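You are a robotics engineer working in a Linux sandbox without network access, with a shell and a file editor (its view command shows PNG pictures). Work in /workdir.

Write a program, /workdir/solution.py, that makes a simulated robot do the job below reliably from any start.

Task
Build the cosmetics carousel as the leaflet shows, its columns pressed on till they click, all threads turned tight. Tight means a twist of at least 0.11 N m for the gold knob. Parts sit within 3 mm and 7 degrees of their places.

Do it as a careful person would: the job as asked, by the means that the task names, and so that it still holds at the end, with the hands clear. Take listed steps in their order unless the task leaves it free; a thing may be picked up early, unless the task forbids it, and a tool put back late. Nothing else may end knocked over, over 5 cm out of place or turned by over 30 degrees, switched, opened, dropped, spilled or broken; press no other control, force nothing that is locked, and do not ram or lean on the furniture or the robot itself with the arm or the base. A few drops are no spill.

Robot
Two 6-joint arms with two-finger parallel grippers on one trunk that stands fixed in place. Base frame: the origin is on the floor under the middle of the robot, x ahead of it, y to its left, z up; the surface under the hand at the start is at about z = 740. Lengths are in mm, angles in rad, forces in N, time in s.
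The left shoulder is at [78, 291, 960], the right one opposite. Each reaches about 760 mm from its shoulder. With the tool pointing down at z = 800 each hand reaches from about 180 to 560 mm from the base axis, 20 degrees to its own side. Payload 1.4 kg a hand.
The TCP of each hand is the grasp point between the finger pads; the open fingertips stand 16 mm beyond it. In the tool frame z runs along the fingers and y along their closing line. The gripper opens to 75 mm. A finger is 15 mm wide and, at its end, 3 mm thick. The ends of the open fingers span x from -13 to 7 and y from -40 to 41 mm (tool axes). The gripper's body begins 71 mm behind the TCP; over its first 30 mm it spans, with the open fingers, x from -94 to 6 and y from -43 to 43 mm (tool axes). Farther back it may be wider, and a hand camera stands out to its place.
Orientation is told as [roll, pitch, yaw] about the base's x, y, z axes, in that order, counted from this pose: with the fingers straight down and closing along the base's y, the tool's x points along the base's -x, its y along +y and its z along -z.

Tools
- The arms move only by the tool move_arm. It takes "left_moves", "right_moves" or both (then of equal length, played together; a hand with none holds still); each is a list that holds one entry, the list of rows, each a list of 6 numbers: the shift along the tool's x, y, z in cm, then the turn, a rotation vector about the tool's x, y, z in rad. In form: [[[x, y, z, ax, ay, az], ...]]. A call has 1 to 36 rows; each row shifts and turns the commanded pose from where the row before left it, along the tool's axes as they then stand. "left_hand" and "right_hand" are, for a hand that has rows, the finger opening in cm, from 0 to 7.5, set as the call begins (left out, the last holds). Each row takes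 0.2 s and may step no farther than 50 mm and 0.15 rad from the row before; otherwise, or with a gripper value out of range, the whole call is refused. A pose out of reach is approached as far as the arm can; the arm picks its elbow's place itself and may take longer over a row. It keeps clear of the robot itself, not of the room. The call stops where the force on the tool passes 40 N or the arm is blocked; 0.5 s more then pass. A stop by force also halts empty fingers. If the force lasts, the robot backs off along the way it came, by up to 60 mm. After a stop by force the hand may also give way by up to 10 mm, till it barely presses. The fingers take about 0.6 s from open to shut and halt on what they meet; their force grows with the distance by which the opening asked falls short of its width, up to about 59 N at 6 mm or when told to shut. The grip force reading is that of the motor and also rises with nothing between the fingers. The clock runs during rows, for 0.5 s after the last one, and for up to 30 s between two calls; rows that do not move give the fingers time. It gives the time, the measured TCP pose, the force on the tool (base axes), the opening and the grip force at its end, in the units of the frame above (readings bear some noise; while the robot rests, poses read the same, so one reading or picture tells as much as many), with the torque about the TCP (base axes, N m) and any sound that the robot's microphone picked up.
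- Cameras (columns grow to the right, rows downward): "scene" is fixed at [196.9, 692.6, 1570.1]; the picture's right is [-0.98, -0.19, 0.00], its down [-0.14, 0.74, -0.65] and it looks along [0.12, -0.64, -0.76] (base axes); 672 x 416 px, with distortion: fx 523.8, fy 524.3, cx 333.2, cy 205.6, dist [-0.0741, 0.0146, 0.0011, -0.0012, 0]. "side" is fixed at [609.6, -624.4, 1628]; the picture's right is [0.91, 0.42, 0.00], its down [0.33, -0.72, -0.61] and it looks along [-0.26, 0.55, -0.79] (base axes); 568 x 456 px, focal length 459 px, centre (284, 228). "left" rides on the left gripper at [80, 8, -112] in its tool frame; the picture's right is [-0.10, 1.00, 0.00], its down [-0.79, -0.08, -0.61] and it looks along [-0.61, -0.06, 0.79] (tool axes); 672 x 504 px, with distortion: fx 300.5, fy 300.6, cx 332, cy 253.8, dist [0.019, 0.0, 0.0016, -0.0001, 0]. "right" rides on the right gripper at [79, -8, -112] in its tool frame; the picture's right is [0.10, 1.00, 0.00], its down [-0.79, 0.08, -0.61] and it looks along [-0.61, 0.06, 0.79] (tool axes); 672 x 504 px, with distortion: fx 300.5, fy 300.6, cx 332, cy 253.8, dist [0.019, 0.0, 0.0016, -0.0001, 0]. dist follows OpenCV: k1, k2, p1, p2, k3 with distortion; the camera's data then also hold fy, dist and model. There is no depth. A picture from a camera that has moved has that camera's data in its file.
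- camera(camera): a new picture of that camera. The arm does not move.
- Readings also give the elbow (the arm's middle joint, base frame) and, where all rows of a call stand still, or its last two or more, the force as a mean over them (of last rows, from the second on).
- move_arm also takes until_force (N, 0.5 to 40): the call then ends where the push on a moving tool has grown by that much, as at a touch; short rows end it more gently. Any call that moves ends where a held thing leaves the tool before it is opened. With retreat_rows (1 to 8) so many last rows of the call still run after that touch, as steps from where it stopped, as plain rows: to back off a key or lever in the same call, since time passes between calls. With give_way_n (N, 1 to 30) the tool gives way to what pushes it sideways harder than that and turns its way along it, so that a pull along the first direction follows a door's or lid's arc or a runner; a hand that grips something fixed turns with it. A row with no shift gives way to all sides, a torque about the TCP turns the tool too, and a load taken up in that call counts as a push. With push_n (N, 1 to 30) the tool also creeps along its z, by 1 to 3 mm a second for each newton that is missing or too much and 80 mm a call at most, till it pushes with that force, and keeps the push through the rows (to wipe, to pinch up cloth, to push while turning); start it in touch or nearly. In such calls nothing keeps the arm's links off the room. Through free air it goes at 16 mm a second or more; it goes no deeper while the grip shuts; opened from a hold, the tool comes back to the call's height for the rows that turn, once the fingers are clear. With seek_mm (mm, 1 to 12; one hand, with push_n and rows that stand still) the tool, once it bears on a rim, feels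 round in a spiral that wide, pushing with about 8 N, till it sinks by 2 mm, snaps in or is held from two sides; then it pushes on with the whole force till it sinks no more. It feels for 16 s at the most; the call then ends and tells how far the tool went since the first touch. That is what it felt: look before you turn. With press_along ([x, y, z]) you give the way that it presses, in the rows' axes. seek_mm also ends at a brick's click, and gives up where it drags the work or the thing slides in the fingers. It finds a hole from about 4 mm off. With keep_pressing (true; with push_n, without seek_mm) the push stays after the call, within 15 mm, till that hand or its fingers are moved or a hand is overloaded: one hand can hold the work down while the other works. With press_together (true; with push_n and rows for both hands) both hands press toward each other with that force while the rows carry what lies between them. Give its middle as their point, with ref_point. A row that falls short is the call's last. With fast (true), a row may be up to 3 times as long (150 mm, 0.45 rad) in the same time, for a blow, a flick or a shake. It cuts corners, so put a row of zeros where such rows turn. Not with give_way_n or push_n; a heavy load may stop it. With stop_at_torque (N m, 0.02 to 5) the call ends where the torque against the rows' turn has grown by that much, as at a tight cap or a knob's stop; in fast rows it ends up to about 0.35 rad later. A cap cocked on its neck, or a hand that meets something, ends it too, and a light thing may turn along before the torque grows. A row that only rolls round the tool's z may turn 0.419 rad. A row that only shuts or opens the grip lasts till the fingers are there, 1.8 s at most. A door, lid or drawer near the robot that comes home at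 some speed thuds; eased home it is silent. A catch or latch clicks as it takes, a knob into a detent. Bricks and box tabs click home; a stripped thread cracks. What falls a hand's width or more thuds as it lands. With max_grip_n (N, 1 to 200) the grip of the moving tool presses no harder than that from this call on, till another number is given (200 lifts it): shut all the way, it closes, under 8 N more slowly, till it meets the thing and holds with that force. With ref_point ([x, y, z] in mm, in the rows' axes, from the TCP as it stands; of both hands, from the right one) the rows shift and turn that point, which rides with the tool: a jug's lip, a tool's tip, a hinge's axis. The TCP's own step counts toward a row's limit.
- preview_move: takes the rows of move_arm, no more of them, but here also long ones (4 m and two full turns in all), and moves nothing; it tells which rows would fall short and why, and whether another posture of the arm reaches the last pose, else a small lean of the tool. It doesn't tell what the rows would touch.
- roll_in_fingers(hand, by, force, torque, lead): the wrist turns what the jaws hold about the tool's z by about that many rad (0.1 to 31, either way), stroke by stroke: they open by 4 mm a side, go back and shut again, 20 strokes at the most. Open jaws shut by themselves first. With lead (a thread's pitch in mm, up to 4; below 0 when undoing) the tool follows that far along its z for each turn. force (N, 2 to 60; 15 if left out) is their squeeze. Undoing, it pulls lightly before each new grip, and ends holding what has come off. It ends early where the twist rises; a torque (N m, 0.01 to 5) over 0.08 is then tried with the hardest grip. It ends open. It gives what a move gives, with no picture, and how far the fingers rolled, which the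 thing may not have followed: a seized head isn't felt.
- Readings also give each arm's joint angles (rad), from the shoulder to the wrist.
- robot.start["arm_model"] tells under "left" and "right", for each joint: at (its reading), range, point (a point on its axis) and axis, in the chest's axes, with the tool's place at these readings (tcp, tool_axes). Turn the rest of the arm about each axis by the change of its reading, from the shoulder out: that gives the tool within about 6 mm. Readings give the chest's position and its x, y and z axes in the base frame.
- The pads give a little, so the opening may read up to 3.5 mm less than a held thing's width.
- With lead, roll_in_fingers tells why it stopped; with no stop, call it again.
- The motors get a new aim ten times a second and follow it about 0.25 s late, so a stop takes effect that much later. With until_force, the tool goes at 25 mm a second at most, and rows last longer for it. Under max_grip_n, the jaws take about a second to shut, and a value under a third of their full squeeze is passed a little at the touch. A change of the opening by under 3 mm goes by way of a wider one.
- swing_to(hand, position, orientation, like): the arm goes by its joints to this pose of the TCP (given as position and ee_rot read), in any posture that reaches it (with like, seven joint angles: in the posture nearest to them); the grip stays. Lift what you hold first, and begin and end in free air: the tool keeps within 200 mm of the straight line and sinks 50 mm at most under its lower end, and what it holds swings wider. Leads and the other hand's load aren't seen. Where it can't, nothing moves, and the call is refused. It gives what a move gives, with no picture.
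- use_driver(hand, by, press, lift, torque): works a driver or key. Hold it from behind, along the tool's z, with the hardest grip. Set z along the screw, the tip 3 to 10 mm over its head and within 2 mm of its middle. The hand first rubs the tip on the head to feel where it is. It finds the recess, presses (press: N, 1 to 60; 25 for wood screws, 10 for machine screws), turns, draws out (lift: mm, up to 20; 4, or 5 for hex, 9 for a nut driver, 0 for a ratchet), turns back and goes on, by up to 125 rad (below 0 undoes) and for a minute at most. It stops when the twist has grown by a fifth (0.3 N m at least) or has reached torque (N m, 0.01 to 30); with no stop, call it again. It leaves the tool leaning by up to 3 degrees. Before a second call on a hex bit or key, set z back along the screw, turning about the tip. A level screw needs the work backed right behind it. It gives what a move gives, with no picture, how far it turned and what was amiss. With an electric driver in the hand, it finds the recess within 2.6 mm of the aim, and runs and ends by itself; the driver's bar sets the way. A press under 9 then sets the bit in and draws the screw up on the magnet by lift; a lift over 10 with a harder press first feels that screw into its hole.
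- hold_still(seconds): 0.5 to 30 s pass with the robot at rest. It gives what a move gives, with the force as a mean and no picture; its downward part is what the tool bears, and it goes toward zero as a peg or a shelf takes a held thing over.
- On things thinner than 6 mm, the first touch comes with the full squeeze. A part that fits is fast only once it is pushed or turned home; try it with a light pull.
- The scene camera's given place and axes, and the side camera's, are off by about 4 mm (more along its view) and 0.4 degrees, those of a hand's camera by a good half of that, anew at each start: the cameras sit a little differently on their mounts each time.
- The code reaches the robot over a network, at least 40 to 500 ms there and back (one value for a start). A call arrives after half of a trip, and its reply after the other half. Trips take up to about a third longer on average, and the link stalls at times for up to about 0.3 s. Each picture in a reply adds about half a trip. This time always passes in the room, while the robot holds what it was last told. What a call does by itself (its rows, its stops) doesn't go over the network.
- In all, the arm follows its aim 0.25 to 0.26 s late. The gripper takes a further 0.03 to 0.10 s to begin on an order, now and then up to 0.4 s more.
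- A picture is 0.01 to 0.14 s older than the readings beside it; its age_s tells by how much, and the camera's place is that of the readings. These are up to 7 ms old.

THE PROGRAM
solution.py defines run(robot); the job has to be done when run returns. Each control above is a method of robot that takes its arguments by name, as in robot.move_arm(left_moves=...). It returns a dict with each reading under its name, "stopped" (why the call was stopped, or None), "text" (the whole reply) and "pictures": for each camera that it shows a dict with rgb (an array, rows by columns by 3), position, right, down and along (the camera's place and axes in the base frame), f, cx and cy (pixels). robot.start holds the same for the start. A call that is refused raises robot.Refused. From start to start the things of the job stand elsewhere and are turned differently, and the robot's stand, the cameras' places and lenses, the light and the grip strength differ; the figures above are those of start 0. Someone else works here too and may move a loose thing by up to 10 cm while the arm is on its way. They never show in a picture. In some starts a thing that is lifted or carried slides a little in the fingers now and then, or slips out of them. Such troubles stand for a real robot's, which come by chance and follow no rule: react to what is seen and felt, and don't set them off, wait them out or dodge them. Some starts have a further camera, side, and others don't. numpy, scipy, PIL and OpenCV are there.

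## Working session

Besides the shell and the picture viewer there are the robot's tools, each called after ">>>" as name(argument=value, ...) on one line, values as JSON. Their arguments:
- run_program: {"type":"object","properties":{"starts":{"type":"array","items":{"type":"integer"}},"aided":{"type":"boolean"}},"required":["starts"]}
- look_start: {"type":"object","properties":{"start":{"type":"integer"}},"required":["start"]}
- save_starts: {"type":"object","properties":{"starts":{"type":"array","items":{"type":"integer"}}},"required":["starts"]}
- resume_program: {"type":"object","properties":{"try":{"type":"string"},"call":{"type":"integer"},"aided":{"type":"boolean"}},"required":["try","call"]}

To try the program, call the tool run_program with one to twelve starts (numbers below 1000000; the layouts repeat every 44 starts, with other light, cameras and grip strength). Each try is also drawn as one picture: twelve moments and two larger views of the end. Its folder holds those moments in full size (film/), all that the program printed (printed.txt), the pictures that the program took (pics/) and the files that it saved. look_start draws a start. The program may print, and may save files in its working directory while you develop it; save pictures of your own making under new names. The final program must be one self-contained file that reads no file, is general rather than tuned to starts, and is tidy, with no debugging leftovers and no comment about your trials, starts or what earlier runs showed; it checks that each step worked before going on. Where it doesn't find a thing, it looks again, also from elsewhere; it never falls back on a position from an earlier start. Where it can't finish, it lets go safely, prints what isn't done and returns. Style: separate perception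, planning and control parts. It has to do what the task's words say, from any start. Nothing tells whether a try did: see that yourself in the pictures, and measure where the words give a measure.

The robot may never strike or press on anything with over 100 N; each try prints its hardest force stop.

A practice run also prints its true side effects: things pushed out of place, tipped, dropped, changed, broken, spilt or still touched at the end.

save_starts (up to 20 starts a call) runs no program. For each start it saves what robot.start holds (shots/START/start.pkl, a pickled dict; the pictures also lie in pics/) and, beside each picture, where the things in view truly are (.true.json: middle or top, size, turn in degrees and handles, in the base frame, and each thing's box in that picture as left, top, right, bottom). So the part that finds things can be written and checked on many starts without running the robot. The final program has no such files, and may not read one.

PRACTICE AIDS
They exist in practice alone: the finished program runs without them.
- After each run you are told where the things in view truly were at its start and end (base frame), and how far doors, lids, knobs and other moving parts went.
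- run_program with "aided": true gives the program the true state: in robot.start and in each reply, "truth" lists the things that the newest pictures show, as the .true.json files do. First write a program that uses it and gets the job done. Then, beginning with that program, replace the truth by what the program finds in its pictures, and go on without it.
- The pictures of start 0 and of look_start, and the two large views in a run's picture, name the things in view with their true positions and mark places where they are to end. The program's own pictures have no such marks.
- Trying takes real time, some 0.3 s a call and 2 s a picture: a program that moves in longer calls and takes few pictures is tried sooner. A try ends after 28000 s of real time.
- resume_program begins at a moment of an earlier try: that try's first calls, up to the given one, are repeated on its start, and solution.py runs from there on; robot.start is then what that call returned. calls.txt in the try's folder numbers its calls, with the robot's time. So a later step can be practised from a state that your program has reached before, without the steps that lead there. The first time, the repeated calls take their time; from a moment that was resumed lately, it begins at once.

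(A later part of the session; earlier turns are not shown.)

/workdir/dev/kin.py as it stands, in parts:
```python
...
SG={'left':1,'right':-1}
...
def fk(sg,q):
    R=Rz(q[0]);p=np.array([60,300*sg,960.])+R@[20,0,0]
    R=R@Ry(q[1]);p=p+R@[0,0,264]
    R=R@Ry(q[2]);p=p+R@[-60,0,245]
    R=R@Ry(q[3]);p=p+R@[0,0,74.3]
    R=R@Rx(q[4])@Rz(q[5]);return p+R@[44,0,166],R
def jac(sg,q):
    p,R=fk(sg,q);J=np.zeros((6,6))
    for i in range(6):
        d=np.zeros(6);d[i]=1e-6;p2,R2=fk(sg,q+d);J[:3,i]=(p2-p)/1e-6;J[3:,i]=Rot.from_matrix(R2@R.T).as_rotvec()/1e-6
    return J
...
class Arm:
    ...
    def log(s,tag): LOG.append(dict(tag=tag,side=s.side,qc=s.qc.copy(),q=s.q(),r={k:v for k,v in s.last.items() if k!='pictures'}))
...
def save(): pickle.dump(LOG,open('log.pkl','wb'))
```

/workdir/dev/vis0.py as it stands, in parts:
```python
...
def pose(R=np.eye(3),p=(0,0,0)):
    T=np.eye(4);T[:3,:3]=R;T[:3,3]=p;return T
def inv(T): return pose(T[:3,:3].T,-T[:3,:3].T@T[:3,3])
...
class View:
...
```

```bash
cd /workdir; cat dev/vis0.py; cat dev/cal4.py; cat dev/cal1.py
```

```text
from kin import *
UP=np.array([0,0,1.])
def pose(R=np.eye(3),p=(0,0,0)):
    T=np.eye(4);T[:3,:3]=R;T[:3,3]=p;return T
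def inv(T): return pose(T[:3,:3].T,-T[:3,:3].T@T[:3,3])
def ap(T,X): return np.asarray(X)@T[:3,:3].T+T[:3,3]
def expm(w): return cv2.Rodrigues(np.asarray(w,float))[0]
def logm(R): return Rot.from_matrix(R).as_rotvec()
class Shape:
    def __init__(s): s.rows=[];s.boxes=[];s.tubes=[];s.tags=[]
    def add(s,P,T,N1,N2,tag,pol=1):
        n=len(P);s.rows.append(np.hstack([P]+[np.broadcast_to(np.array(v,float),(n,3)) for v in(T,N1,N2)]+[np.full((n,1),pol)]));s.tags+=[tag]*n
    def line(s,a,b,N1,N2,n,tag,pol=1):
        a,b=np.array(a,float),np.array(b,float);t=(np.arange(n)[:,None]+1)/(n+1);s.add(a+(b-a)*t,(b-a)/np.linalg.norm(b-a),N1,N2,tag,pol)
    def circle(s,r,z,n,tag,up=1,out=1,c=(0,0),pol=1):
        a=(np.arange(n)+.5)*2*np.pi/n;d=np.c_[np.cos(a),np.sin(a),0*a];s.add(d*r+[c[0],c[1],z],np.cross(UP,d),UP*up,d*out,tag,pol)
    def block(s,hx,hy,z0,z1,tag,n=5,nz=4,bottom=False):
        s.boxes.append(([0,0,(z0+z1)/2],[hx,hy,(z1-z0)/2]))
        C=np.array([[hx,-hy,0],[hx,hy,0],[-hx,hy,0],[-hx,-hy,0]]);N=np.array([[1,0,0],[0,1,0],[-1,0,0],[0,-1,0]])
        for k in range(4):
            a,b=C[k],C[(k+1)%4]
            s.line(a+UP*z1,b+UP*z1,UP,N[k],n,tag+'top')
            if bottom:s.line(a+UP*z0,b+UP*z0,-UP,N[k],n,tag+'bot',0)
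            if nz:s.line(b+UP*z0,b+UP*z1,N[k],N[(k+1)%4],nz,tag+'vert',0)
    def done(s):
        r=np.vstack(s.rows);s.P,s.T,s.N1,s.N2,s.pol=r[:,:3],r[:,3:6],r[:,6:9],r[:,9:12],r[:,12];s.tags=np.array(s.tags);return s
    def hides(s,eye,X):
        D=eye-X;hit=np.zeros(len(X),bool);D=np.where(np.abs(D)<1e-9,1e-9,D)
        for c,h in s.boxes:
            h=np.array(h)-0.2;a=(c-h-X)/D;b=(c+h-X)/D
            hit|=np.maximum(np.minimum(a,b).max(1),0)<np.minimum(np.maximum(a,b).min(1),1)
        for ri,ro,z0,z1 in s.tubes:
            a=(z0+.2-X[:,2])/D[:,2];b=(z1-.2-X[:,2])/D[:,2];t0=np.maximum(np.minimum(a,b),0);t1=np.minimum(np.maximum(a,b),1)
            rad=lambda t:np.linalg.norm(X[:,:2]+t[:,None]*D[:,:2],axis=1)
            tm=np.clip(-(X[:,:2]*D[:,:2]).sum(1)/(D[:,:2]**2).sum(1),t0,np.maximum(t0,t1))
            hit|=(t0<t1)&(rad(tm)<ro-.2)&(np.maximum(rad(t0),rad(t1))>ri+.2)
        return hit
G0=dict(foot_t=12,foot_r=72,pin_r=5.6,ring_r=29,ring_h=8.5,rim_o=0,rim_w=3,rim_h=16,rim_hm=16,rim_hs=16,rib_i=2.7,rib_o=5.2,rib_h=13,hub=11,hub_h=21,peg=6.5,peg_h=33,bp_t=4,bp_r=52,bp_hub=12,bp_hh=20,bp_hr=7,bp_hc=36,col=11,col_p=12,cpeg=6.5,cpeg_h=0,div_t=2,div_l=0,div_h=0)
def shapes(g):
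    S={}
    s=Shape();s.circle(g['foot_r'],g['foot_t'],80,'top',pol=0);s.circle(72,0,80,'bot',up=-1,pol=0);s.circle(g['pin_r'],36,16,'pin');s.tubes=[(0,72,0,g['foot_t']),(0,7,0,35)];S['carousel foot']=s.done()
    s=Shape();s.circle(g['ring_r'],8,48,'top',pol=0);s.circle(29,0,48,'bot',up=-1,pol=0);s.circle(g['ring_h'],7,16,'hole',out=-1,pol=0);s.tubes=[(9.5,29,0,8)];S['glide ring']=s.done()
    for n,R,h in(('large',90,'rim_h'),('medium',70,'rim_hm'),('small',52,'rim_hs')):
        s=Shape();h=g[h];s.circle(R+g['rim_o'],h,80,'rimo');s.circle(R-g['rim_w'],h,80,'rimi',out=-1);s.circle(R,0,80,'bot',up=-1,pol=0);s.tubes=[(R-g['rim_w'],R,0,h),(0,R,0,3)]
        s.block(g['hub'],g['hub'],3,g['hub_h'],'hub',nz=0);s.block(g['peg'],g['peg'],g['hub_h'],g['peg_h'],'peg',n=4,nz=0)
        if n!='small':
            for k in range(4):
                Q=Rz(k*np.pi/2)
                for e in(1,-1):
                    s.line(Q@[14,e*g['rib_i'],g['rib_h']],Q@[R-5,e*g['rib_i'],g['rib_h']],UP,Q@[0,-e,0],8,'ribi')
                    s.line(Q@[14,e*g['rib_o'],g['rib_h']],Q@[R-5,e*g['rib_o'],g['rib_h']],UP,Q@[0,e,0],8,'ribo')
        S[n+' round tray']=s.done()
    s=Shape();s.circle(g['bp_r'],g['bp_t'],64,'top');s.circle(52,0,64,'bot',up=-1,pol=0);s.tubes=[(0,52,0,g['bp_t']-.5),(0,3,0,31)];s.block(g['bp_hub'],g['bp_hub'],3,g['bp_hh'],'hub',nz=0)
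    for k in range(8):a=(k+.5)*np.pi/4;s.circle(g['bp_hr'],g['bp_t'],10,'hole',out=-1,c=(g['bp_hc']*np.cos(a),g['bp_hc']*np.sin(a)))
    S['brush plate']=s.done()
    for n,H in(('long',79),('short',49)):
        s=Shape();s.block(g['col'],g['col'],0,H-g['col_p'],'body',nz=8,bottom=True);s.block(g['cpeg'],g['cpeg'],H-g['col_p'],H+g['cpeg_h'],'peg',n=4,nz=2);S[n+' bamboo column']=s.done()
    for n,L,H in(('tall',36.5,58),('low',26.5,34)):
        s=Shape();t=g['div_t'];L+=g['div_l'];H+=g['div_h'];s.boxes=[([0,0,H/2],[L,t,H/2])]
        for e in(1,-1):
            s.line([-L+8,e*t,H],[L-8,e*t,H],UP,[0,e,0],10,'top')
            for f in(1,-1):s.line([f*L,e*t,12],[f*L,e*t,H-8],[f,0,0],[0,e,0],5,'end',0)
        S[n+' divider']=s.done()
    return S
class View:
    def __init__(s,c):
        s.rgb=c['rgb'];s.f=np.array([c['f'],c.get('fy',c['f'])]);s.c=np.array([c['cx'],c['cy']]);s.d=np.array(c.get('dist',[0]*5),float)
        U,_,V=np.linalg.svd(np.c_[c['right'],c['down'],c['along']]);s.T=pose(U@V,c['position']);s.T0=s.T.copy()
        s.im=cv2.GaussianBlur(s.rgb.astype(np.float32),(0,0),0.7);s.mask=np.ones(s.rgb.shape[:2],np.uint8)
    def px(s,Xc):
        x=Xc[...,0]/Xc[...,2];y=Xc[...,1]/Xc[...,2];r=x*x+y*y;k1,k2,p1,p2,_=s.d;m=1+k1*r+k2*r*r
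        return np.stack([x*m+2*p1*x*y+p2*(r+2*x*x),y*m+p1*(r+2*y*y)+2*p2*x*y],-1)*s.f+s.c
    def proj(s,X): return s.px(ap(inv(s.T),X))
    def edges(s,things,i):
        sh,T=things[i];eye=s.T[:3,3];X=ap(T,sh.P);R=T[:3,:3];V=eye-X;V/=np.linalg.norm(V,axis=1)[:,None]
        f1=(V*(sh.N1@R.T)).sum(1);f2=(V*(sh.N2@R.T)).sum(1)
        Xc=ap(inv(s.T),X);k=(np.maximum(f1,f2)>0.12)&(Xc[:,2]>20)
        uv=s.px(np.where(k[:,None],Xc,1));h,w=s.mask.shape;k&=(uv>4).all(1)&(uv<[w-5,h-5]).all(1)
        k=np.flatnonzero(k);k=k[s.mask[uv[k,1].astype(int),uv[k,0].astype(int)]>0]
        for o,To in things:
            if len(k):I=inv(To);k=k[~o.hides(ap(I,eye),ap(I,X[k]))]
        t=s.proj(X[k]+sh.T[k]@R.T*.1)-uv[k];n=np.c_[t[:,1],-t[:,0]];n/=np.linalg.norm(n,axis=1)[:,None]+1e-12
        o=s.proj(X[k]+sh.N2[k]@R.T*.1)-uv[k];n*=np.sign((o*n).sum(1))[:,None]
        return k,X[k],uv[k],n,sh.pol[k]
    def response(s,uv,n,pol,R,step=0.5):
        o=np.arange(-R-2*step,R+2.1*step,step);Q=(uv[:,None]+o[None,:,None]*n[:,None]).astype(np.float32);t=np.c_[n[:,1],-n[:,0]][:,None].astype(np.float32)
        p=sum(cv2.remap(s.im,Q+e*t,None,cv2.INTER_CUBIC,borderMode=cv2.BORDER_REPLICATE) for e in(-1,0,1))/3
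        d=(p[:,2:]-p[:,:-2])/(2*step);r=np.sqrt(d.mean(2)**2+1.5*(d[...,0]-d[...,1])**2)
        r*=np.where(pol[:,None]*d.mean(2)>0,0.1,1);return o[1:-1],r,p.mean((1,2))
    def match(s,uv,n,pol,R):
        o,r,m=s.response(uv,n,pol,R);pk=(r[:,1:-1]>=r[:,:-2])&(r[:,1:-1]>r[:,2:])
        sc=pk*r[:,1:-1]*np.exp(-.5*(o[1:-1]/R*1.3)**2);j=sc.argmax(1)+1;i=np.arange(len(uv));a,b,c=r[i,j-1],r[i,j],r[i,j+1]
        off=o[j]+0.25*(a-c)/np.minimum(a-2*b+c,-1e-6);return off,np.where(sc.max(1)>0,np.clip((b/(m+20)-0.015)/0.04,0,1),0)
def gripmask(v,side):
    P=np.array([[0,504],[140,504],[70,380],[125,305],[245,200],[272,200],[262,345],[405,345],[398,195],[425,190],[530,280],[605,365],[530,460],[540,504]]) 
    cv2.fillPoly(v.mask,[P.astype(np.int32)],0)
def draw(v,things,sc=2):
    im=cv2.resize(v.rgb,None,fx=sc,fy=sc,interpolation=cv2.INTER_CUBIC)
    for i in range(len(things)):
        for u in v.edges(things,i)[2]: cv2.circle(im,tuple(np.round(((u+.5)*sc-.5)*16).astype(int)),12,(255,255,0),-1,cv2.LINE_AA,4)
    return im
import sys;sys.path.insert(0,'dev')
from vis0 import *
out=pickle.load(open('dev/cal2.pkl','rb'))
def frames(sg,q):
    F=[];R=Rz(q[0]);p=np.array([60,300*sg,960.]);F.append((p,R[:,2],R));p=p+R@[20,0,0]
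    R=R@Ry(q[1]);F.append((p,R[:,1],R));p=p+R@[0,0,264]
    R=R@Ry(q[2]);F.append((p,R[:,1],R));p=p+R@[-60,0,245]
    R=R@Ry(q[3]);F.append((p,R[:,1],R));p=p+R@[0,0,74.3]
    R=R@Rx(q[4]);F.append((p,R[:,0],R));R=R@Rz(q[5]);F.append((p,R[:,2],R));return F,p+R@[44,0,166],R
def cols(o):
    sg=SG[o['side']];q=o['q'];F,p,R=frames(sg,q);c=o['T0'][:3,3]
    rot=lambda pt,a:np.r_[np.cross(a,c-pt),a];tr=lambda a:np.r_[a,0,0,0]
    J=[rot(f[0],f[1]) for f in F]
    m=[(1.4,(F[1][0]+F[2][0])/2,1),(1.0,(F[2][0]+F[3][0])/2,2),(.5,F[3][0]*.3+F[4][0]*.7,3),(1.1,F[4][0]+R[:,2]*60,4)]
    tq=[sum(np.cross(x-F[j][0],[0,0,-9.8*k])@F[j][1]/1000 for k,x,l in m if l>=j) for j in range(6)]
    dr=np.clip((o['qc']-q)/np.array([8,24,19,17,13,13])*1000,-1,1)
    return dict(off=[j*.03 for j in J],toolp=[tr(a)*6 for a in R.T],toolr=[rot(p,a)*.02 for a in R.T[:2]],camr=[rot(c,a)*.004 for a in R.T],baser=[rot(F[0][0],a)*.02 for a in np.eye(3)[:2]],basep=[tr(a)*8 for a in np.eye(3)],
      sag=[J[j]*tq[j]*.005 for j in(1,2,3,4)],back=[J[j]*dr[j]*.005 for j in range(6)],gback=[J[j]*np.tanh(tq[j]/.1)*.005 for j in(3,4)],gain=[J[j]*(q[j]-[0,.4,1.8,.8,0,0][j])*.02 for j in range(6)],link=[tr(F[j][2][:,2])*2 for j in (1,2,3)],twist=[rot(F[j][0],F[j][2][:,a])*.005 for j in(0,1,2) for a in (0,2)])
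def test(use,verbose=False):
    E=[]
    for s in (0,13,17,21,24,19):
        for side in SG:
            O=[o for o in out if o['s']==s and o['side']==side and o['n']>150 and (np.abs(o['r'][side+'_ft_force']).max()<9) and o['r'][side+'_position'][2]>820];A=[];B=[];W=[];Ps=[]
            if len(O)<7:continue
            for o in O:
                C=cols(o);A.append(np.array(sum([C[k] for k in use],[])).T);B.append(np.r_[o['T'][:3,3]-o['T0'][:3,3],logm(o['T'][:3,:3]@o['T0'][:3,:3].T)])
                d=np.array(o['r'][side+'_position'])-o['T0'][:3,3];P=np.eye(6);P[:3,3:]=np.cross(np.eye(3),d).T;Ps.append(P)
                W.append(P.T@np.linalg.inv(P@np.linalg.inv(o['H'])@P.T+np.diag([.3]*3+[.001]*3)**2)@P)
            x=np.linalg.solve(sum(a.T@w@a for a,w in zip(A,W))+np.eye(A[0].shape[1]),sum(a.T@w@b for a,w,b in zip(A,W,B)))
            for i in range(len(O)):
                xi=np.linalg.solve(sum(a.T@w@a for a,w in zip(A,W))-A[i].T@W[i]@A[i]+np.eye(A[0].shape[1]),sum(a.T@w@b for a,w,b in zip(A,W,B))-A[i].T@W[i]@B[i])
                E.append(Ps[i]@(B[i]-A[i]@xi))
            if verbose:
                j=0;t=''
                for k in use:n=len(C[k]);t+=f' {k} {x[j:j+n].round(1)}';j+=n
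                print(s,side[0],t)
    E=np.array(E)*[1,1,1,1e3,1e3,1e3];print(use,'LOO',(1.48*np.median(np.abs(E),0)).round(2),np.percentile(np.abs(E),95,axis=0).round(1))
if __name__=='__main__':
  b=['off','toolp','camr']
  test(b)
  for k in('toolr','baser','basep','sag','back','gback','gain','link','twist'):test(b+[k])
  b+=['basep']
  for k in('toolr','baser','sag','back','gback','gain','link','twist'):test(b+[k])
  test(b+['toolr','baser','sag','back','gback','gain','link','twist'])
  test(b+['toolr','sag','back'],True)
import sys;sys.path.insert(0,'dev')
from vis0 import *
from PIL import Image
def things_of(truth,S):
    return [(S[t['name']],pose(Rz(np.radians(t['yaw'])),t['centre'][:2]+[t['foot_top_z'][0]])) for t in truth if t['tilt']==0]
def gather(v,th):
    E=[v.edges(th,i) for i in range(len(th))];return [np.concatenate([e[j] for e in E]) for j in (1,2,3,4)]
def coarse(v,th,pivot):
    X,uv,n,pol=gather(v,th)
    if len(X)<40:return
    k=np.random.default_rng(0).permutation(len(X))[:300];X,n,pol=X[k],n[k],pol[k]
    for sig,rng_,st in((3,.105,.015),(1.2,.018,.006)):
        im=cv2.GaussianBlur(np.log(v.im+20),(0,0),sig);Y=im.mean(2);A=im[...,0]-im[...,1]
        G=np.dstack([cv2.Sobel(c,-1,a,b) for c in(Y,A) for a,b in((1,0),(0,1))])*sig/8
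        g=np.arange(-rng_,rng_+1e-6,st);W=np.stack(np.meshgrid(g,g,g),-1).reshape(-1,3);Rs=Rot.from_rotvec(W).as_matrix()
        U=v.proj(np.einsum('kji,nj->kni',Rs,X-pivot)+pivot).astype(np.float32);s=cv2.remap(G,U,None,cv2.INTER_LINEAR)
        y=(s[...,:2]*n).sum(2);a=(s[...,2:]*n).sum(2);r=np.minimum(np.hypot(y,3*a),.08)*np.where(pol*y>0,.2,1)
        R=Rs[r.sum(1).argmax()];v.T=pose(R,pivot-R@pivot)@v.T
def refine(v,th,pivot,Rs=(10,8,6,4,3,2,2)):
    for R in Rs:
        X,uv,n,pol=gather(v,th)
        if len(X)<40:return 0,0
        off,w=v.match(uv,n,pol,R);J=np.zeros((len(X),6))
        for j in range(6):
            d=np.zeros(6);d[j]=1e-4;J[:,j]=((v.proj(X-d[:3]-np.cross(d[3:],X-pivot))-uv)*n).sum(1)/1e-4
        x=np.zeros(6)
        for it in range(6):
            ww=w/(1+((off-J@x)/(R/4))**2);x=np.linalg.solve(J.T@(ww[:,None]*J)+np.diag([.01]*3+[400]*3)*R,J.T@(ww*off))
        Q=expm(x[3:]);v.T=pose(Q,pivot+x[:3]-Q@pivot)@v.T
    return len(X),((np.abs(off-J@x)<.8)*(w>0)).mean()
if __name__=='__main__':
  S=shapes(G0);out=[];ims=[]
  for s in (0,13,17,21,24,19):
    L=pickle.load(open(f'runs/009_start{s}/log.pkl','rb'));rep=[]
    for i,e in enumerate(L):
        if 'cam' in e and e['tag']!='fixed':
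            v=View(e['cam']);gripmask(v,e['side']);th=things_of(e['truth'],S);p,R=fk(SG[e['side']],e['q'])
            coarse(v,th,p);n,fr=refine(v,th,p);out.append(dict(s=s,i=i,T=v.T,n=n,fr=fr));rep.append(f'{fr:.2f}')
            if s==0 and e['side']=='right' and len(ims)<4:ims.append(draw(v,th,1.5)[:520])
    print(s,' '.join(rep))
  pickle.dump(out,open('dev/cal1.pkl','wb'));Image.fromarray(np.vstack([np.hstack(ims[:2]),np.hstack(ims[2:])])).save('dev/m.png')
```

View /workdir/start0/pics/000_scene.png

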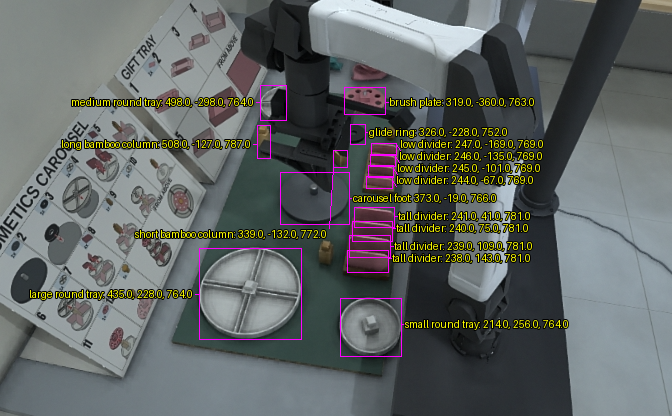

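```bash
cd /workdir; ls runs/009_start0/pics | grep png | tr '\n' ' '; cat dev/mont.py; cat dev/lay.py; cat dev/cal2.py; cat dev/e4.py; python3 dev/mont.py dev/m.png 2 1 $(ls runs/009_start0/pics/*right.png | sed -n '2p;4p;6p') $(ls runs/009_start0/pics/*left.png | sed -n '3p')
```

```text
000_left.png 000_right.png 000_scene.png 000_side.png 004_scene.png 005_side.png 009_left.png 012_left.png 016_left.png 020_left.png 024_left.png 028_left.png 032_left.png 036_left.png 040_left.png 044_left.png 049_right.png 053_right.png 058_right.png 062_right.png 066_right.png 069_right.png 073_right.png 076_right.png 080_right.png 084_right.png 088_right.png 091_right.png import sys
from PIL import Image
def mont(files,out,cols=2,scale=1.0):
    ims=[Image.open(f).convert('RGB') for f in files]
    ims=[i.resize((int(i.width*scale),int(i.height*scale)),Image.LANCZOS) for i in ims]
    w=max(i.width for i in ims);h=max(i.height for i in ims)
    rows=(len(ims)+cols-1)//cols
    M=Image.new('RGB',(w*cols,h*rows))
    for k,i in enumerate(ims): M.paste(i,((k%cols)*w,(k//cols)*h))
    M.save(out)
if __name__=='__main__':
    mont(sys.argv[4:],sys.argv[1],int(sys.argv[2]),float(sys.argv[3]))
import json,pickle,glob,numpy as np
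from PIL import Image
for s in range(48):
    d=pickle.load(open(f'shots/{s}/start.pkl','rb'))
    t=json.load(open(f'shots/{s}/pics/000_left.true.json'))['things']
    out=[]
    seen={}
    for x in t:
        n=x['name']
        seen[n]=seen.get(n,0)+1
        if 'divider' in n and seen[n]>1: continue
        out.append(f"{''.join(w[0] for w in n.split())}({x['centre'][0]:.0f},{x['centre'][1]:.0f},{x['yaw']:.0f})")
    print(s,list(d['pictures']).__len__(),t[0]['foot_top_z'][0],' '.join(out))
names={}
for s in range(48):
    for x in json.load(open(f'shots/{s}/pics/000_left.true.json'))['things']:
        names.setdefault(x['name'],set()).add(tuple(x['size']))
print(names)
for s in range(48):
    d=pickle.load(open(f'shots/{s}/start.pkl','rb'))
    print(s,d['left_position'],d['right_position'],d['chest position'],d['pictures']['scene']['position'],d['pictures']['left']['f'],d['pictures']['left']['rgb'].shape)
import sys;sys.path.insert(0,'dev')
from cal1 import *
out=[o for o in pickle.load(open('dev/cal1.pkl','rb')) if o['fr']>0.45]
Ls={s:pickle.load(open(f'runs/009_start{s}/log.pkl','rb')) for s in (0,13,17,21,24,19)}
g=dict(G0);keys=list(g);obj={}
for o in out:
    e=Ls[o['s']][o['i']];o['keys']=[]
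    for t in e['truth']:
        if t['tilt']==0:
            k=(o['s'],t['name'],tuple(t['centre']),t['yaw']);o['keys'].append(k)
            obj.setdefault(k,dict(j=len(obj),x0=np.array(t['centre'][:2]+[np.radians(t['yaw'])]),d=np.zeros(3),z=t['foot_top_z'][0]))
N=len(keys)+3*len(obj)+6*len(out)
for R in (4,4,3,3,2,2,2):
    S=shapes(g);dS={n:np.stack([(shp[n].P-S[n].P)/.01 for shp in SS],-1) for SS in [[shapes({**g,k:g[k]+.01}) for k in keys]] for n in S}
    H=np.zeros((N,N));b=np.zeros(N);stat={}
    for vi,o in enumerate(out):
        e=Ls[o['s']][o['i']];v=View(e['cam']);gripmask(v,e['side']);v.T=o['T'];piv=v.T[:3,3]
        th=[]
        for k in o['keys']: x=obj[k]['x0']+obj[k]['d'];th.append((S[k[1]],pose(Rz(x[2]),[x[0],x[1],obj[k]['z']])))
        c0=len(keys)+3*len(obj)+6*vi
        for i,k in enumerate(o['keys']):
            idx,X,uv,n,pol=v.edges(th,i)
            if len(idx)<8:continue
            off,w=v.match(uv,n,pol,R);G=np.stack([((v.proj(X+d*1e-3)-uv)*n).sum(1)/1e-3 for d in np.eye(3)],1)
            dist=np.linalg.norm(X-piv,axis=1)
            T=th[i][1];J=np.c_[np.einsum('ni,nik->nk',G@T[:3,:3],dS[k[1]][idx])*(dist<330)[:,None],G[:,:2],np.cross(X-T[:3,3],G)[:,2],-G,-np.cross(X-piv,G)]
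            ww=w/(1+(off/(R/4))**2);c=np.r_[np.arange(len(keys)),len(keys)+3*obj[k]['j']+np.arange(3),c0+np.arange(6)]
            H[np.ix_(c,c)]+=J.T@(ww[:,None]*J);b[c]+=J.T@(ww*off)
            for tg in set(S[k[1]].tags[idx]):
                m=(S[k[1]].tags[idx]==tg)&(dist<300);stat.setdefault((k[1],tg),[]).append(np.c_[off[m],w[m]])
        o['H']=H[c0:c0+6,c0:c0+6].copy()
    for ob in obj.values():
        c=len(keys)+3*ob['j']+np.arange(3);p=1/np.array([.4,.4,.007])**2;H[c,c]+=p;b[c]-=p*ob['d']
    x=np.linalg.solve(H+np.eye(N)*.01,b)*(1.3 if R>2 else 1)
    for j,k in enumerate(keys):g[k]+=x[j]
    for ob in obj.values():ob['d']+=x[len(keys)+3*ob['j']:][:3]
    for vi,o in enumerate(out):
        d=x[len(keys)+3*len(obj)+6*vi:][:6];o['T']=pose(expm(d[3:])@o['T'][:3,:3],o['T'][:3,3]+d[:3])
print({k:round(float(v),2) for k,v in g.items()})
for k in sorted(stat):
    a=np.vstack(stat[k]);m=a[:,1]>.3
    if m.sum():print(k[0][:12],k[1],len(a),'found %.2f med %.2f mad %.2f'%(m.mean(),np.median(a[m,0]),np.median(np.abs(a[m,0]))),end=' | ')
for o in out:
    e=Ls[o['s']][o['i']];o['T0']=View(e['cam']).T;o['q']=e['q'];o['qc']=e['qc'];o['side']=e['side'];o['r']=Ls[o['s']][o['i']-1]['r']
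pickle.dump(out,open('dev/cal2.pkl','wb'))
def run(robot):
    A=Arm(robot,'right');sg=-1
    def qm():
        q=A.q();p,R=A.meas()
        p2,R2=fk(sg,q);J=jac(sg,q);W=np.diag([1/.05]*3+[1/.0004]*3)
        return q+np.linalg.lstsq(np.vstack([W@J,np.eye(6)/.001]),np.r_[W@np.r_[p-p2,Rot.from_matrix(R@R2.T).as_rotvec()],np.zeros(6)],rcond=None)[0]
    def prev(p,R):
        pc,Rc=fk(sg,A.qc);rows=[]
        for p2,R2 in zip(p,R):
            rows.append([float(v) for v in list(Rc.T@(p2-pc)/10)+list(Rot.from_matrix(Rc.T@R2).as_rotvec())]);pc,Rc=np.array(p2),R2
        return robot.preview_move(right_moves=[rows])['text']
    A.go([380,-250,900],tool(0.1,0.1))
    for g in (75,50,25,0):
        A.play([A.qc]*3,hand=g);A.snap('gap')
    if robot.start['right_position'][0]<285:
      for y in(-300,-100):
        for head,tilt,z in ((0,0,770),(0,0,800),(0,0,850),(0,0,950),(0,.4,770),(0,.4,850),(1.5,0,770),(1.5,0,850),(0,-.3,770),(0,-.3,850)):
            print(y,head,tilt,z,prev([np.array([340-8*i,y,z]) for i in range(32)],[tool(head,tilt)]*32)[28:110])
    D=np.array([8,24,19,17,13,13])/1000
    rng=np.random.default_rng(1)
    for P,t in (([300,-250,880],0.),([600,-200,880],0.6)):
        A.go(P,tool(0.2,t));A.hold(.5)
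        p,R=A.meas();A.last=robot.swing_to(hand='right',position=list(p),orientation=list(rpy_of(R)));A.qc=ik(sg,p,R);A.log('swing');print('swing',A.last['clock']-LOG[-2]['r']['clock'],A.meas()[0]-p)
        for mask in (np.array([1,1,0,0,0,1]),np.array([0,0,1,0,1,0]),np.array([0,0,0,1,0,0])):
            for n in (1,2):
              for sgn in (1,-1):
                for a in ((1.3,1.5,1.7,1.9,2.3) if n==1 else (1.0,1.15,1.3,1.5,1.8)):
                    q=qm();A.play([q+sgn*a*D*mask]*n+[q],tag='pulse');LOG[-1].update(dq=qm()-q,a=a*sgn,n=n,mask=mask)
        q0=qm()
        for k in range(8):
            q=qm();g=q0+rng.uniform(-1,1,6)*(0.05 if k<4 else .02);s=np.sign(g-q);n=6
            A.play([q+s*D*.9]+[q+(g-q)*(i+1)/n+s*D for i in range(n)]+[g+s*D,g],tag='ff');print('ff',((g-q)*1e3).round(),((qm()-g)*s*1e3).round(1))
```

View /workdir/dev/m.png

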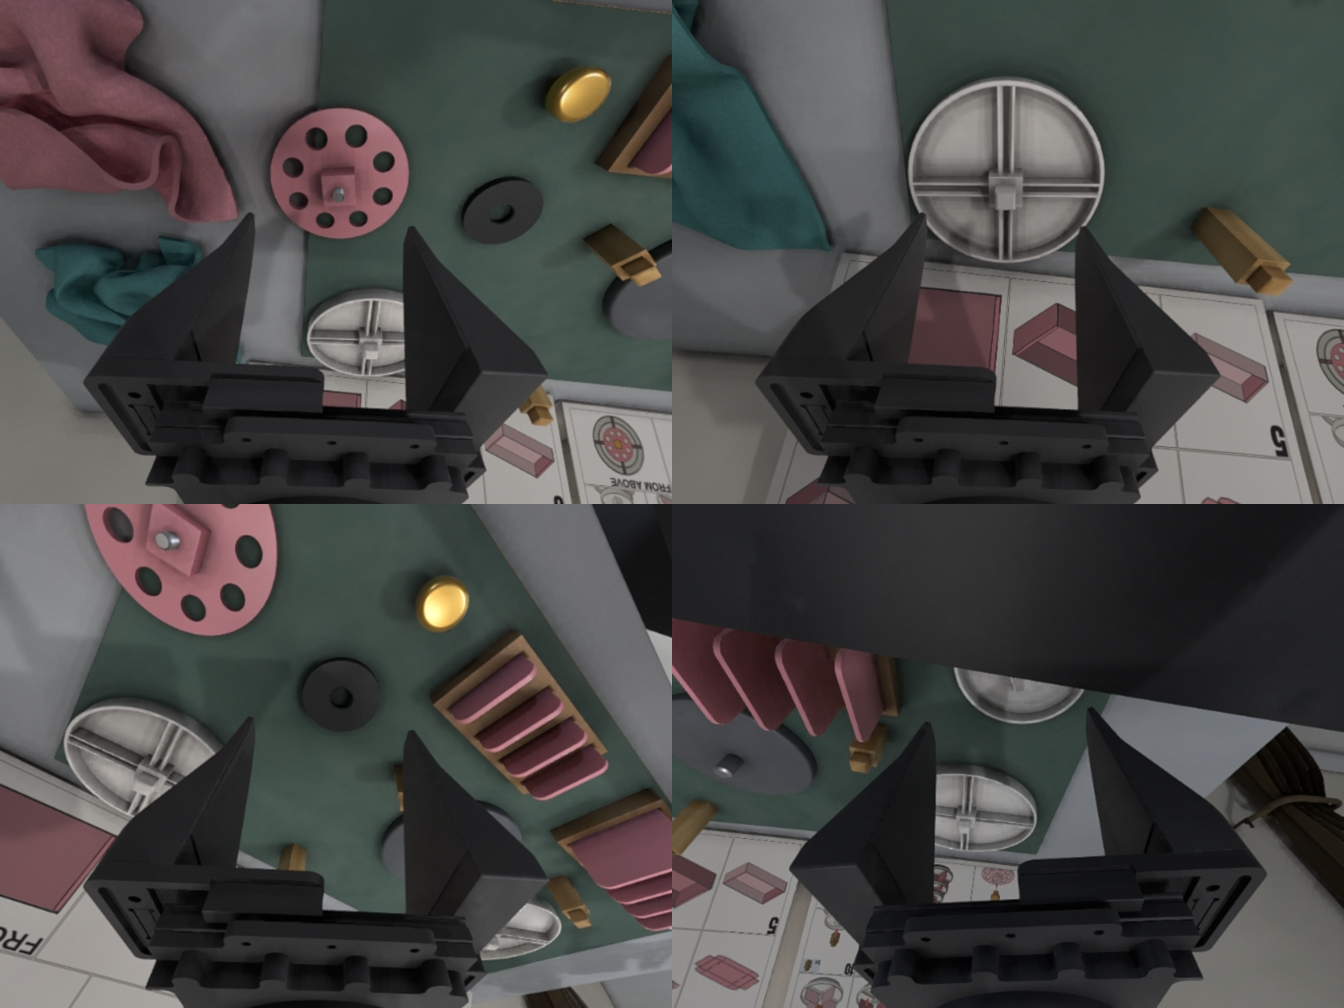

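```bash
cd /workdir; cat > dev/kp.py <<'E'
import sys;sys.path.insert(0,'dev')
from kin import *
import glob
for f in sorted(glob.glob('runs/009*/log.pkl'))+sorted(glob.glob('runs/010*/log.pkl')):
    L=pickle.load(open(f,'rb'))
    for side in SG:
        E=[e for e in L if 'r' in e and e['side']==side]
        if not E:continue
        T=[];D=[]
        for e in E:
            r=e['r'];J=jac(SG[side],e['q']);t=J[:3].T@r[side+'_ft_force']/1000+J[3:].T@r[side+'_wrist_torque']
            d=e['qc']-e['q']
            if np.abs(d).max()<.06:T.append(t);D.append(d)
        T=np.array(T);D=np.array(D)
        if len(T)<6:continue
        P=np.array([np.polyfit(D[:,j],-T[:,j],1) for j in range(6)])
        print(f[5:16],side[0],len(T),P[:,0].round(1),P[:,1].round(2),np.array([np.std(-T[:,j]-np.polyval(P[j],D[:,j])) for j in range(6)]).round(2),(np.percentile(np.abs(D),70,axis=0)*1e3).round())
E
python3 dev/kp.py; cat runs/010_start0/calls.txt | head -8; python3 - <<'E'
import pickle,numpy as np,cv2
from PIL import Image
L=pickle.load(open('/workdir/runs/010_start0/log.pkl','rb'))
G=[e['cam']['rgb'] for e in L if e['tag']=='gap']
g=lambda a:(255*(a/255.)**.5).astype(np.uint8)
ims=[cv2.resize(g(a[190:410,110:560]),None,fx=2,fy=2,interpolation=cv2.INTER_CUBIC) for a in G]
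Image.fromarray(np.vstack([np.hstack(ims[:2]),np.hstack(ims[2:])])).save('/workdir/dev/m.png')
print([e['r']['right_finger_gap'] for e in L[:10] if 'r' in e])
E
```

```text
009_start0/ r 13 [ 17.2  -7.3  32.  -16.3  -0.4   2.1] [-0.01 -0.08 -0.2  -0.21 -0.05 -0.  ] [0.17 0.38 0.84 0.61 0.12 0.03] [11. 26. 21. 19. 16. 17.]
009_start13 l 22 [ 15.9 -17.   67.4 -65.1  -1.1   5. ] [ 0.07 -0.15  0.2  -0.08 -0.02  0.02] [0.15 0.27 0.43 0.54 0.07 0.08] [ 9. 33. 20. 15. 16. 13.]
009_start13 r 26 [  9.3 -16.4  50.7 -50.2  -0.8   3.6] [-0.04 -0.11  0.07 -0.23  0.02 -0.  ] [0.21 0.38 0.5  0.63 0.11 0.05] [ 8. 27. 23. 18. 12. 13.]
009_start17 l 22 [ 18.  -20.4  56.7 -63.6  -1.3   5.9] [-0.04 -0.34 -0.57 -0.7  -0.01 -0.02] [0.2  0.21 1.03 0.87 0.1  0.06] [11. 28. 21. 18. 12. 14.]
009_start17 r 26 [ 37.  -17.8  55.  -52.4  -4.2   7.3] [-0.01 -0.17  0.48 -0.04  0.03 -0.03] [0.24 0.28 0.55 0.75 0.1  0.09] [ 8. 36. 29. 19. 13. 15.]
009_start24 l 22 [ 24.4 -22.1  56.  -34.3  -4.5   6.2] [-0.1  -0.16 -0.01 -0.36  0.03 -0.01] [0.27 0.44 0.6  0.83 0.09 0.05] [ 9. 34. 25. 21. 14. 16.]
009_start24 r 26 [ 25.7 -20.9  54.9 -32.8   2.1   5.4] [ 0.02 -0.22  0.26 -0.06 -0.03  0.04] [0.2  0.23 0.63 0.9  0.12 0.07] [ 7. 31. 21. 22. 11. 17.]
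010_start0/ r 147 [ 2.1 -2.1 45.  23.5  3.2  4.1] [ 0.02 -0.07 -0.02 -0.01 -0.01  0.  ] [0.21 0.31 0.44 0.37 0.08 0.03] [2. 2. 2. 2. 2. 1.]
010_start1/ r 147 [ 7.  -1.  53.9 23.  -0.4  4. ] [-0.01 -0.03  0.04  0.04 -0.   -0.  ] [0.21 0.27 0.37 0.32 0.09 0.03] [1. 2. 2. 2. 2. 1.]
1 3.2 s move_arm
2 4.4 s move_arm
3 4.5 s camera
4 6.0 s move_arm
5 6.1 s camera
6 7.5 s move_arm
7 7.7 s camera
8 9.1 s move_arm
[74.9, 74.9, 50.1, 25.2, 0.0, 0.0]
```

View /workdir/dev/m.png

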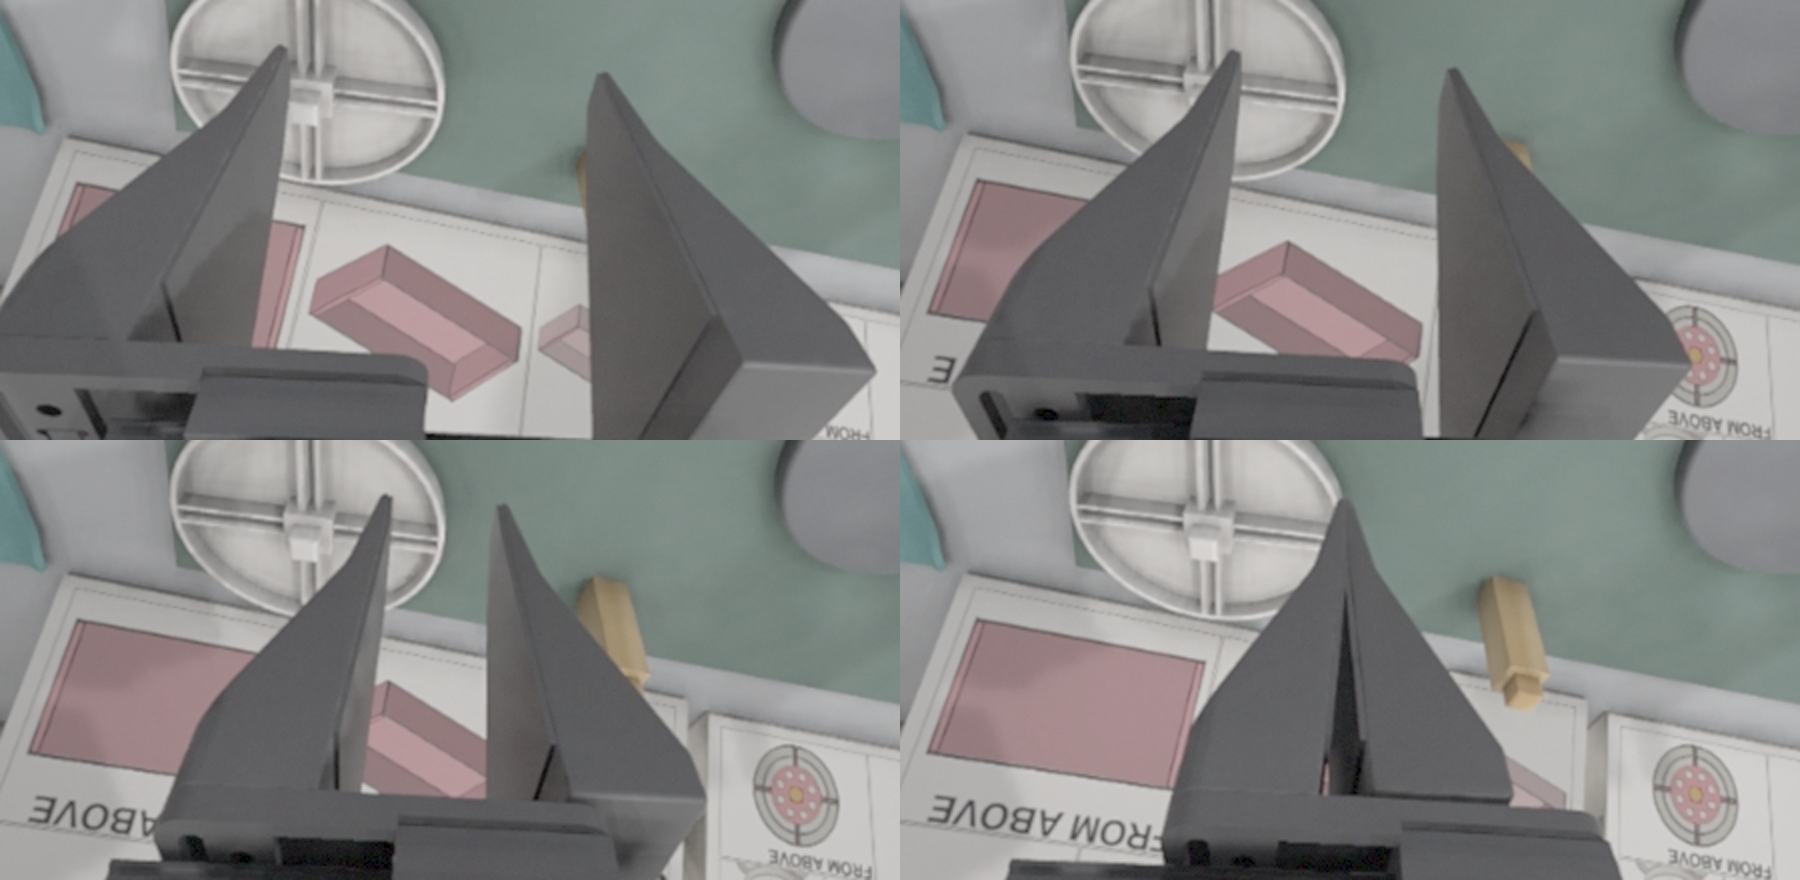

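```bash
cd /workdir; cat > dev/kp.py <<'E'
import sys;sys.path.insert(0,'dev')
from vis0 import *
import glob
for f in sorted(glob.glob('runs/009*/log.pkl'))[:4]+sorted(glob.glob('runs/008*/log.pkl')):
    L=pickle.load(open(f,'rb'))
    for side in SG:
        E=[e for e in L if 'r' in e and e['side']==side and np.abs(e['qc']-e['q']).max()<.06]
        if len(E)<12:continue
        A=[];B=[];C=[]
        for e in E:
            r=e['r'];J=jac(SG[side],e['q']);J[:3]/=1000;d=e['qc']-e['q']
            A.append(-np.linalg.inv(J).T*d);B.append(np.r_[r[side+'_ft_force'],r[side+'_wrist_torque']]);C.append(-np.linalg.pinv(J[:3].T)*d)
        A,B,C=map(np.array,(A,B,C))
        for nm,a,b in(('F',A[:,:3],B[:,:3]),('T',A[:,3:],B[:,3:]),('Fp',C,B[:,:3])):
            x=np.linalg.lstsq(a.reshape(-1,6),b.ravel(),rcond=None)[0];print(f[5:16],side[0],nm,x.round(1),np.std(b).round(2),np.std(b.ravel()-a.reshape(-1,6)@x).round(2))
L=pickle.load(open('/workdir/runs/010_start0/log.pkl','rb'))
E=[e for e in L if e['tag']=='gap']
v=View(E[0]['cam']);p,R=fk(-1,E[0]['q']);T=inv(pose(R,p))@v.T;print(T)
def ray(u):
    x=cv2.undistortPoints(np.array([[u]],float),np.array([[v.f[0],0,v.c[0]],[0,v.f[1],v.c[1]],[0,0,1]]),v.d)[0,0];return T[:3,:3]@np.r_[x,1]
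def px(u,k): return (np.array(u)-[900*(k%2),440*(k//2)]+.5)/2-.5+[110,190]
def onplane(u,y): d=ray(u);return T[:3,3]+d*(y-T[1,3])/d[1]
for u in((600,76),(587,115),(588,250),(592,440),(715,315),(650,180)):print('R',u,onplane(px(u,0),37.5))
for u in((286,49),(288,88),(250,340),(163,283)):print('L',u,onplane(px(u,0),-37.5))
def tri(us,e):
    A=[];b=[]
    for k,u in us:
        d=ray(px(u,k));d/=np.linalg.norm(d);P=np.eye(3)-np.outer(d,d);A.append(P);b.append(P@(T[:3,3]-[0,e*(75-25*k)/2,0]))
    return np.linalg.lstsq(np.vstack(A),np.concatenate(b),rcond=None)[0]
print('tipR',tri([(0,(603,73)),(1,(1452,69)),(2,(502,506)),(3,(1348,500))],1))
print('tipL',tri([(0,(281,46)),(1,(1235,51)),(2,(386,495)),(3,(1341,499))],-1))
print('padtop',tri([(0,(715,315)),(1,(1535,308)),(2,(555,744)),(3,(1364,740))],1))
print('base out',tri([(0,(875,372)),(1,(1688,368)),(2,(705,802)),(3,(1512,797))],1))
print('base in',tri([(0,(743,362)),(1,(1557,356)),(2,(572,793))],1))
print('knee',tri([(0,(660,145)),(1,(1502,140)),(2,(545,578)),(3,(1378,572))],1))
print('rail',tri([(0,(425,372)),(1,(1418,378)),(2,(606,822)),(3,(1688,826))],-1))
E
python3 dev/kp.py; python3 dev/mont.py dev/m.png 2 1.4 runs/009_start0/pics/004_scene.png runs/009_start0/pics/005_side.png shots/5/pics/000_scene.png shots/13/pics/000_scene.png
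```

```text
009_start0/ r F [22.5 12.6  9.1  5.6  6.2 -2.8] 1.92 1.35
009_start0/ r T [ 2.5 -0.2  0.2  1.8  0.4  1.7] 0.05 0.03
009_start0/ r Fp [ 33.   18.5  66.2  16.6  -6.8 -47.1] 1.92 1.36
009_start13 l F [ 4.2 30.3 -9.8 18.2 18.3  7.3] 2.79 1.03
009_start13 l T [-3.1  0.3 -1.2  2.7  2.9  2.6] 0.04 0.02
009_start13 l Fp [ 15.   12.8 145.8  17.9   6.8  86. ] 2.79 0.78
009_start13 r F [ 14.   34.3 -11.9  15.9  12.1   1.7] 2.64 1.4
009_start13 r T [-3.1  0.4 -0.7  1.9  2.6  1.9] 0.04 0.02
009_start13 r Fp [21.4  7.3 88.7 -8.1  3.  63. ] 2.64 1.14
009_start17 l F [15.5 33.9 -3.8 13.4 -1.2  6.5] 2.9 1.06
009_start17 l T [-0.8  0.6 -0.4  1.4  1.8  2.5] 0.04 0.02
009_start17 l Fp [ 12.6  16.2  81.6   9.3 141.6 665.4] 2.9 2.08
009_start17 r F [33.5 34.2 -9.7 10.1  6.3 -1.7] 3.17 1.43
009_start17 r T [ 2.   0.7 -1.   1.7  2.1  2.4] 0.04 0.02
009_start17 r Fp [ 44.   14.3 106.7   7.5  -7.2 -36. ] 3.17 1.24
008_start0/ r F [11.4 23.8 18.   1.9  2.8  4.4] 1.76 0.62
008_start0/ r T [-4.2 -0.2 -0.2  2.1  2.   2.6] 0.04 0.02
008_start0/ r Fp [ 19.1   7.1  87.1 -12.1   4.6  41.7] 1.76 0.84
008_start1/ r F [23.1 21.7 19.8 -1.  33.6 -8.7] 1.65 0.64
008_start1/ r T [-2.   0.3  0.   1.7  1.9  2.8] 0.04 0.02
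008_start1/ r Fp [ 32.8  12.3  99.4   3.1 -21.1 -82.7] 1.65 0.81
[[   0.098   -0.787   -0.609   78.174]
 [   0.995    0.078    0.06    -8.048]
 [  -0.      -0.611    0.791 -111.946]
 [   0.       0.       0.       1.   ]]
R (600, 76) [ 2.692 37.5   11.824]
R (587, 115) [-9.755 37.5   12.603]
R (588, 250) [-30.149  37.5   -14.774]
R (592, 440) [-53.404  37.5   -48.555]
R (715, 315) [  8.681  37.5   -60.08 ]
R (650, 180) [  6.13   37.5   -29.136]
L (286, 49) [  4.472 -37.5     9.087]
L (288, 88) [ -5.865 -37.5     8.303]
L (250, 340) [-37.661 -37.5   -38.951]
L (163, 283) [ 12.407 -37.5   -63.13 ]
tipR [ 3.936  0.318 11.047]
tipL [ 3.754 -1.739 11.435]
padtop [  5.56    2.362 -57.708]
base out [  4.916  22.646 -65.181]
base in [  2.765   5.063 -63.474]
knee [  4.437   6.529 -16.297]
rail [ 21.849  30.692 -78.776]
```

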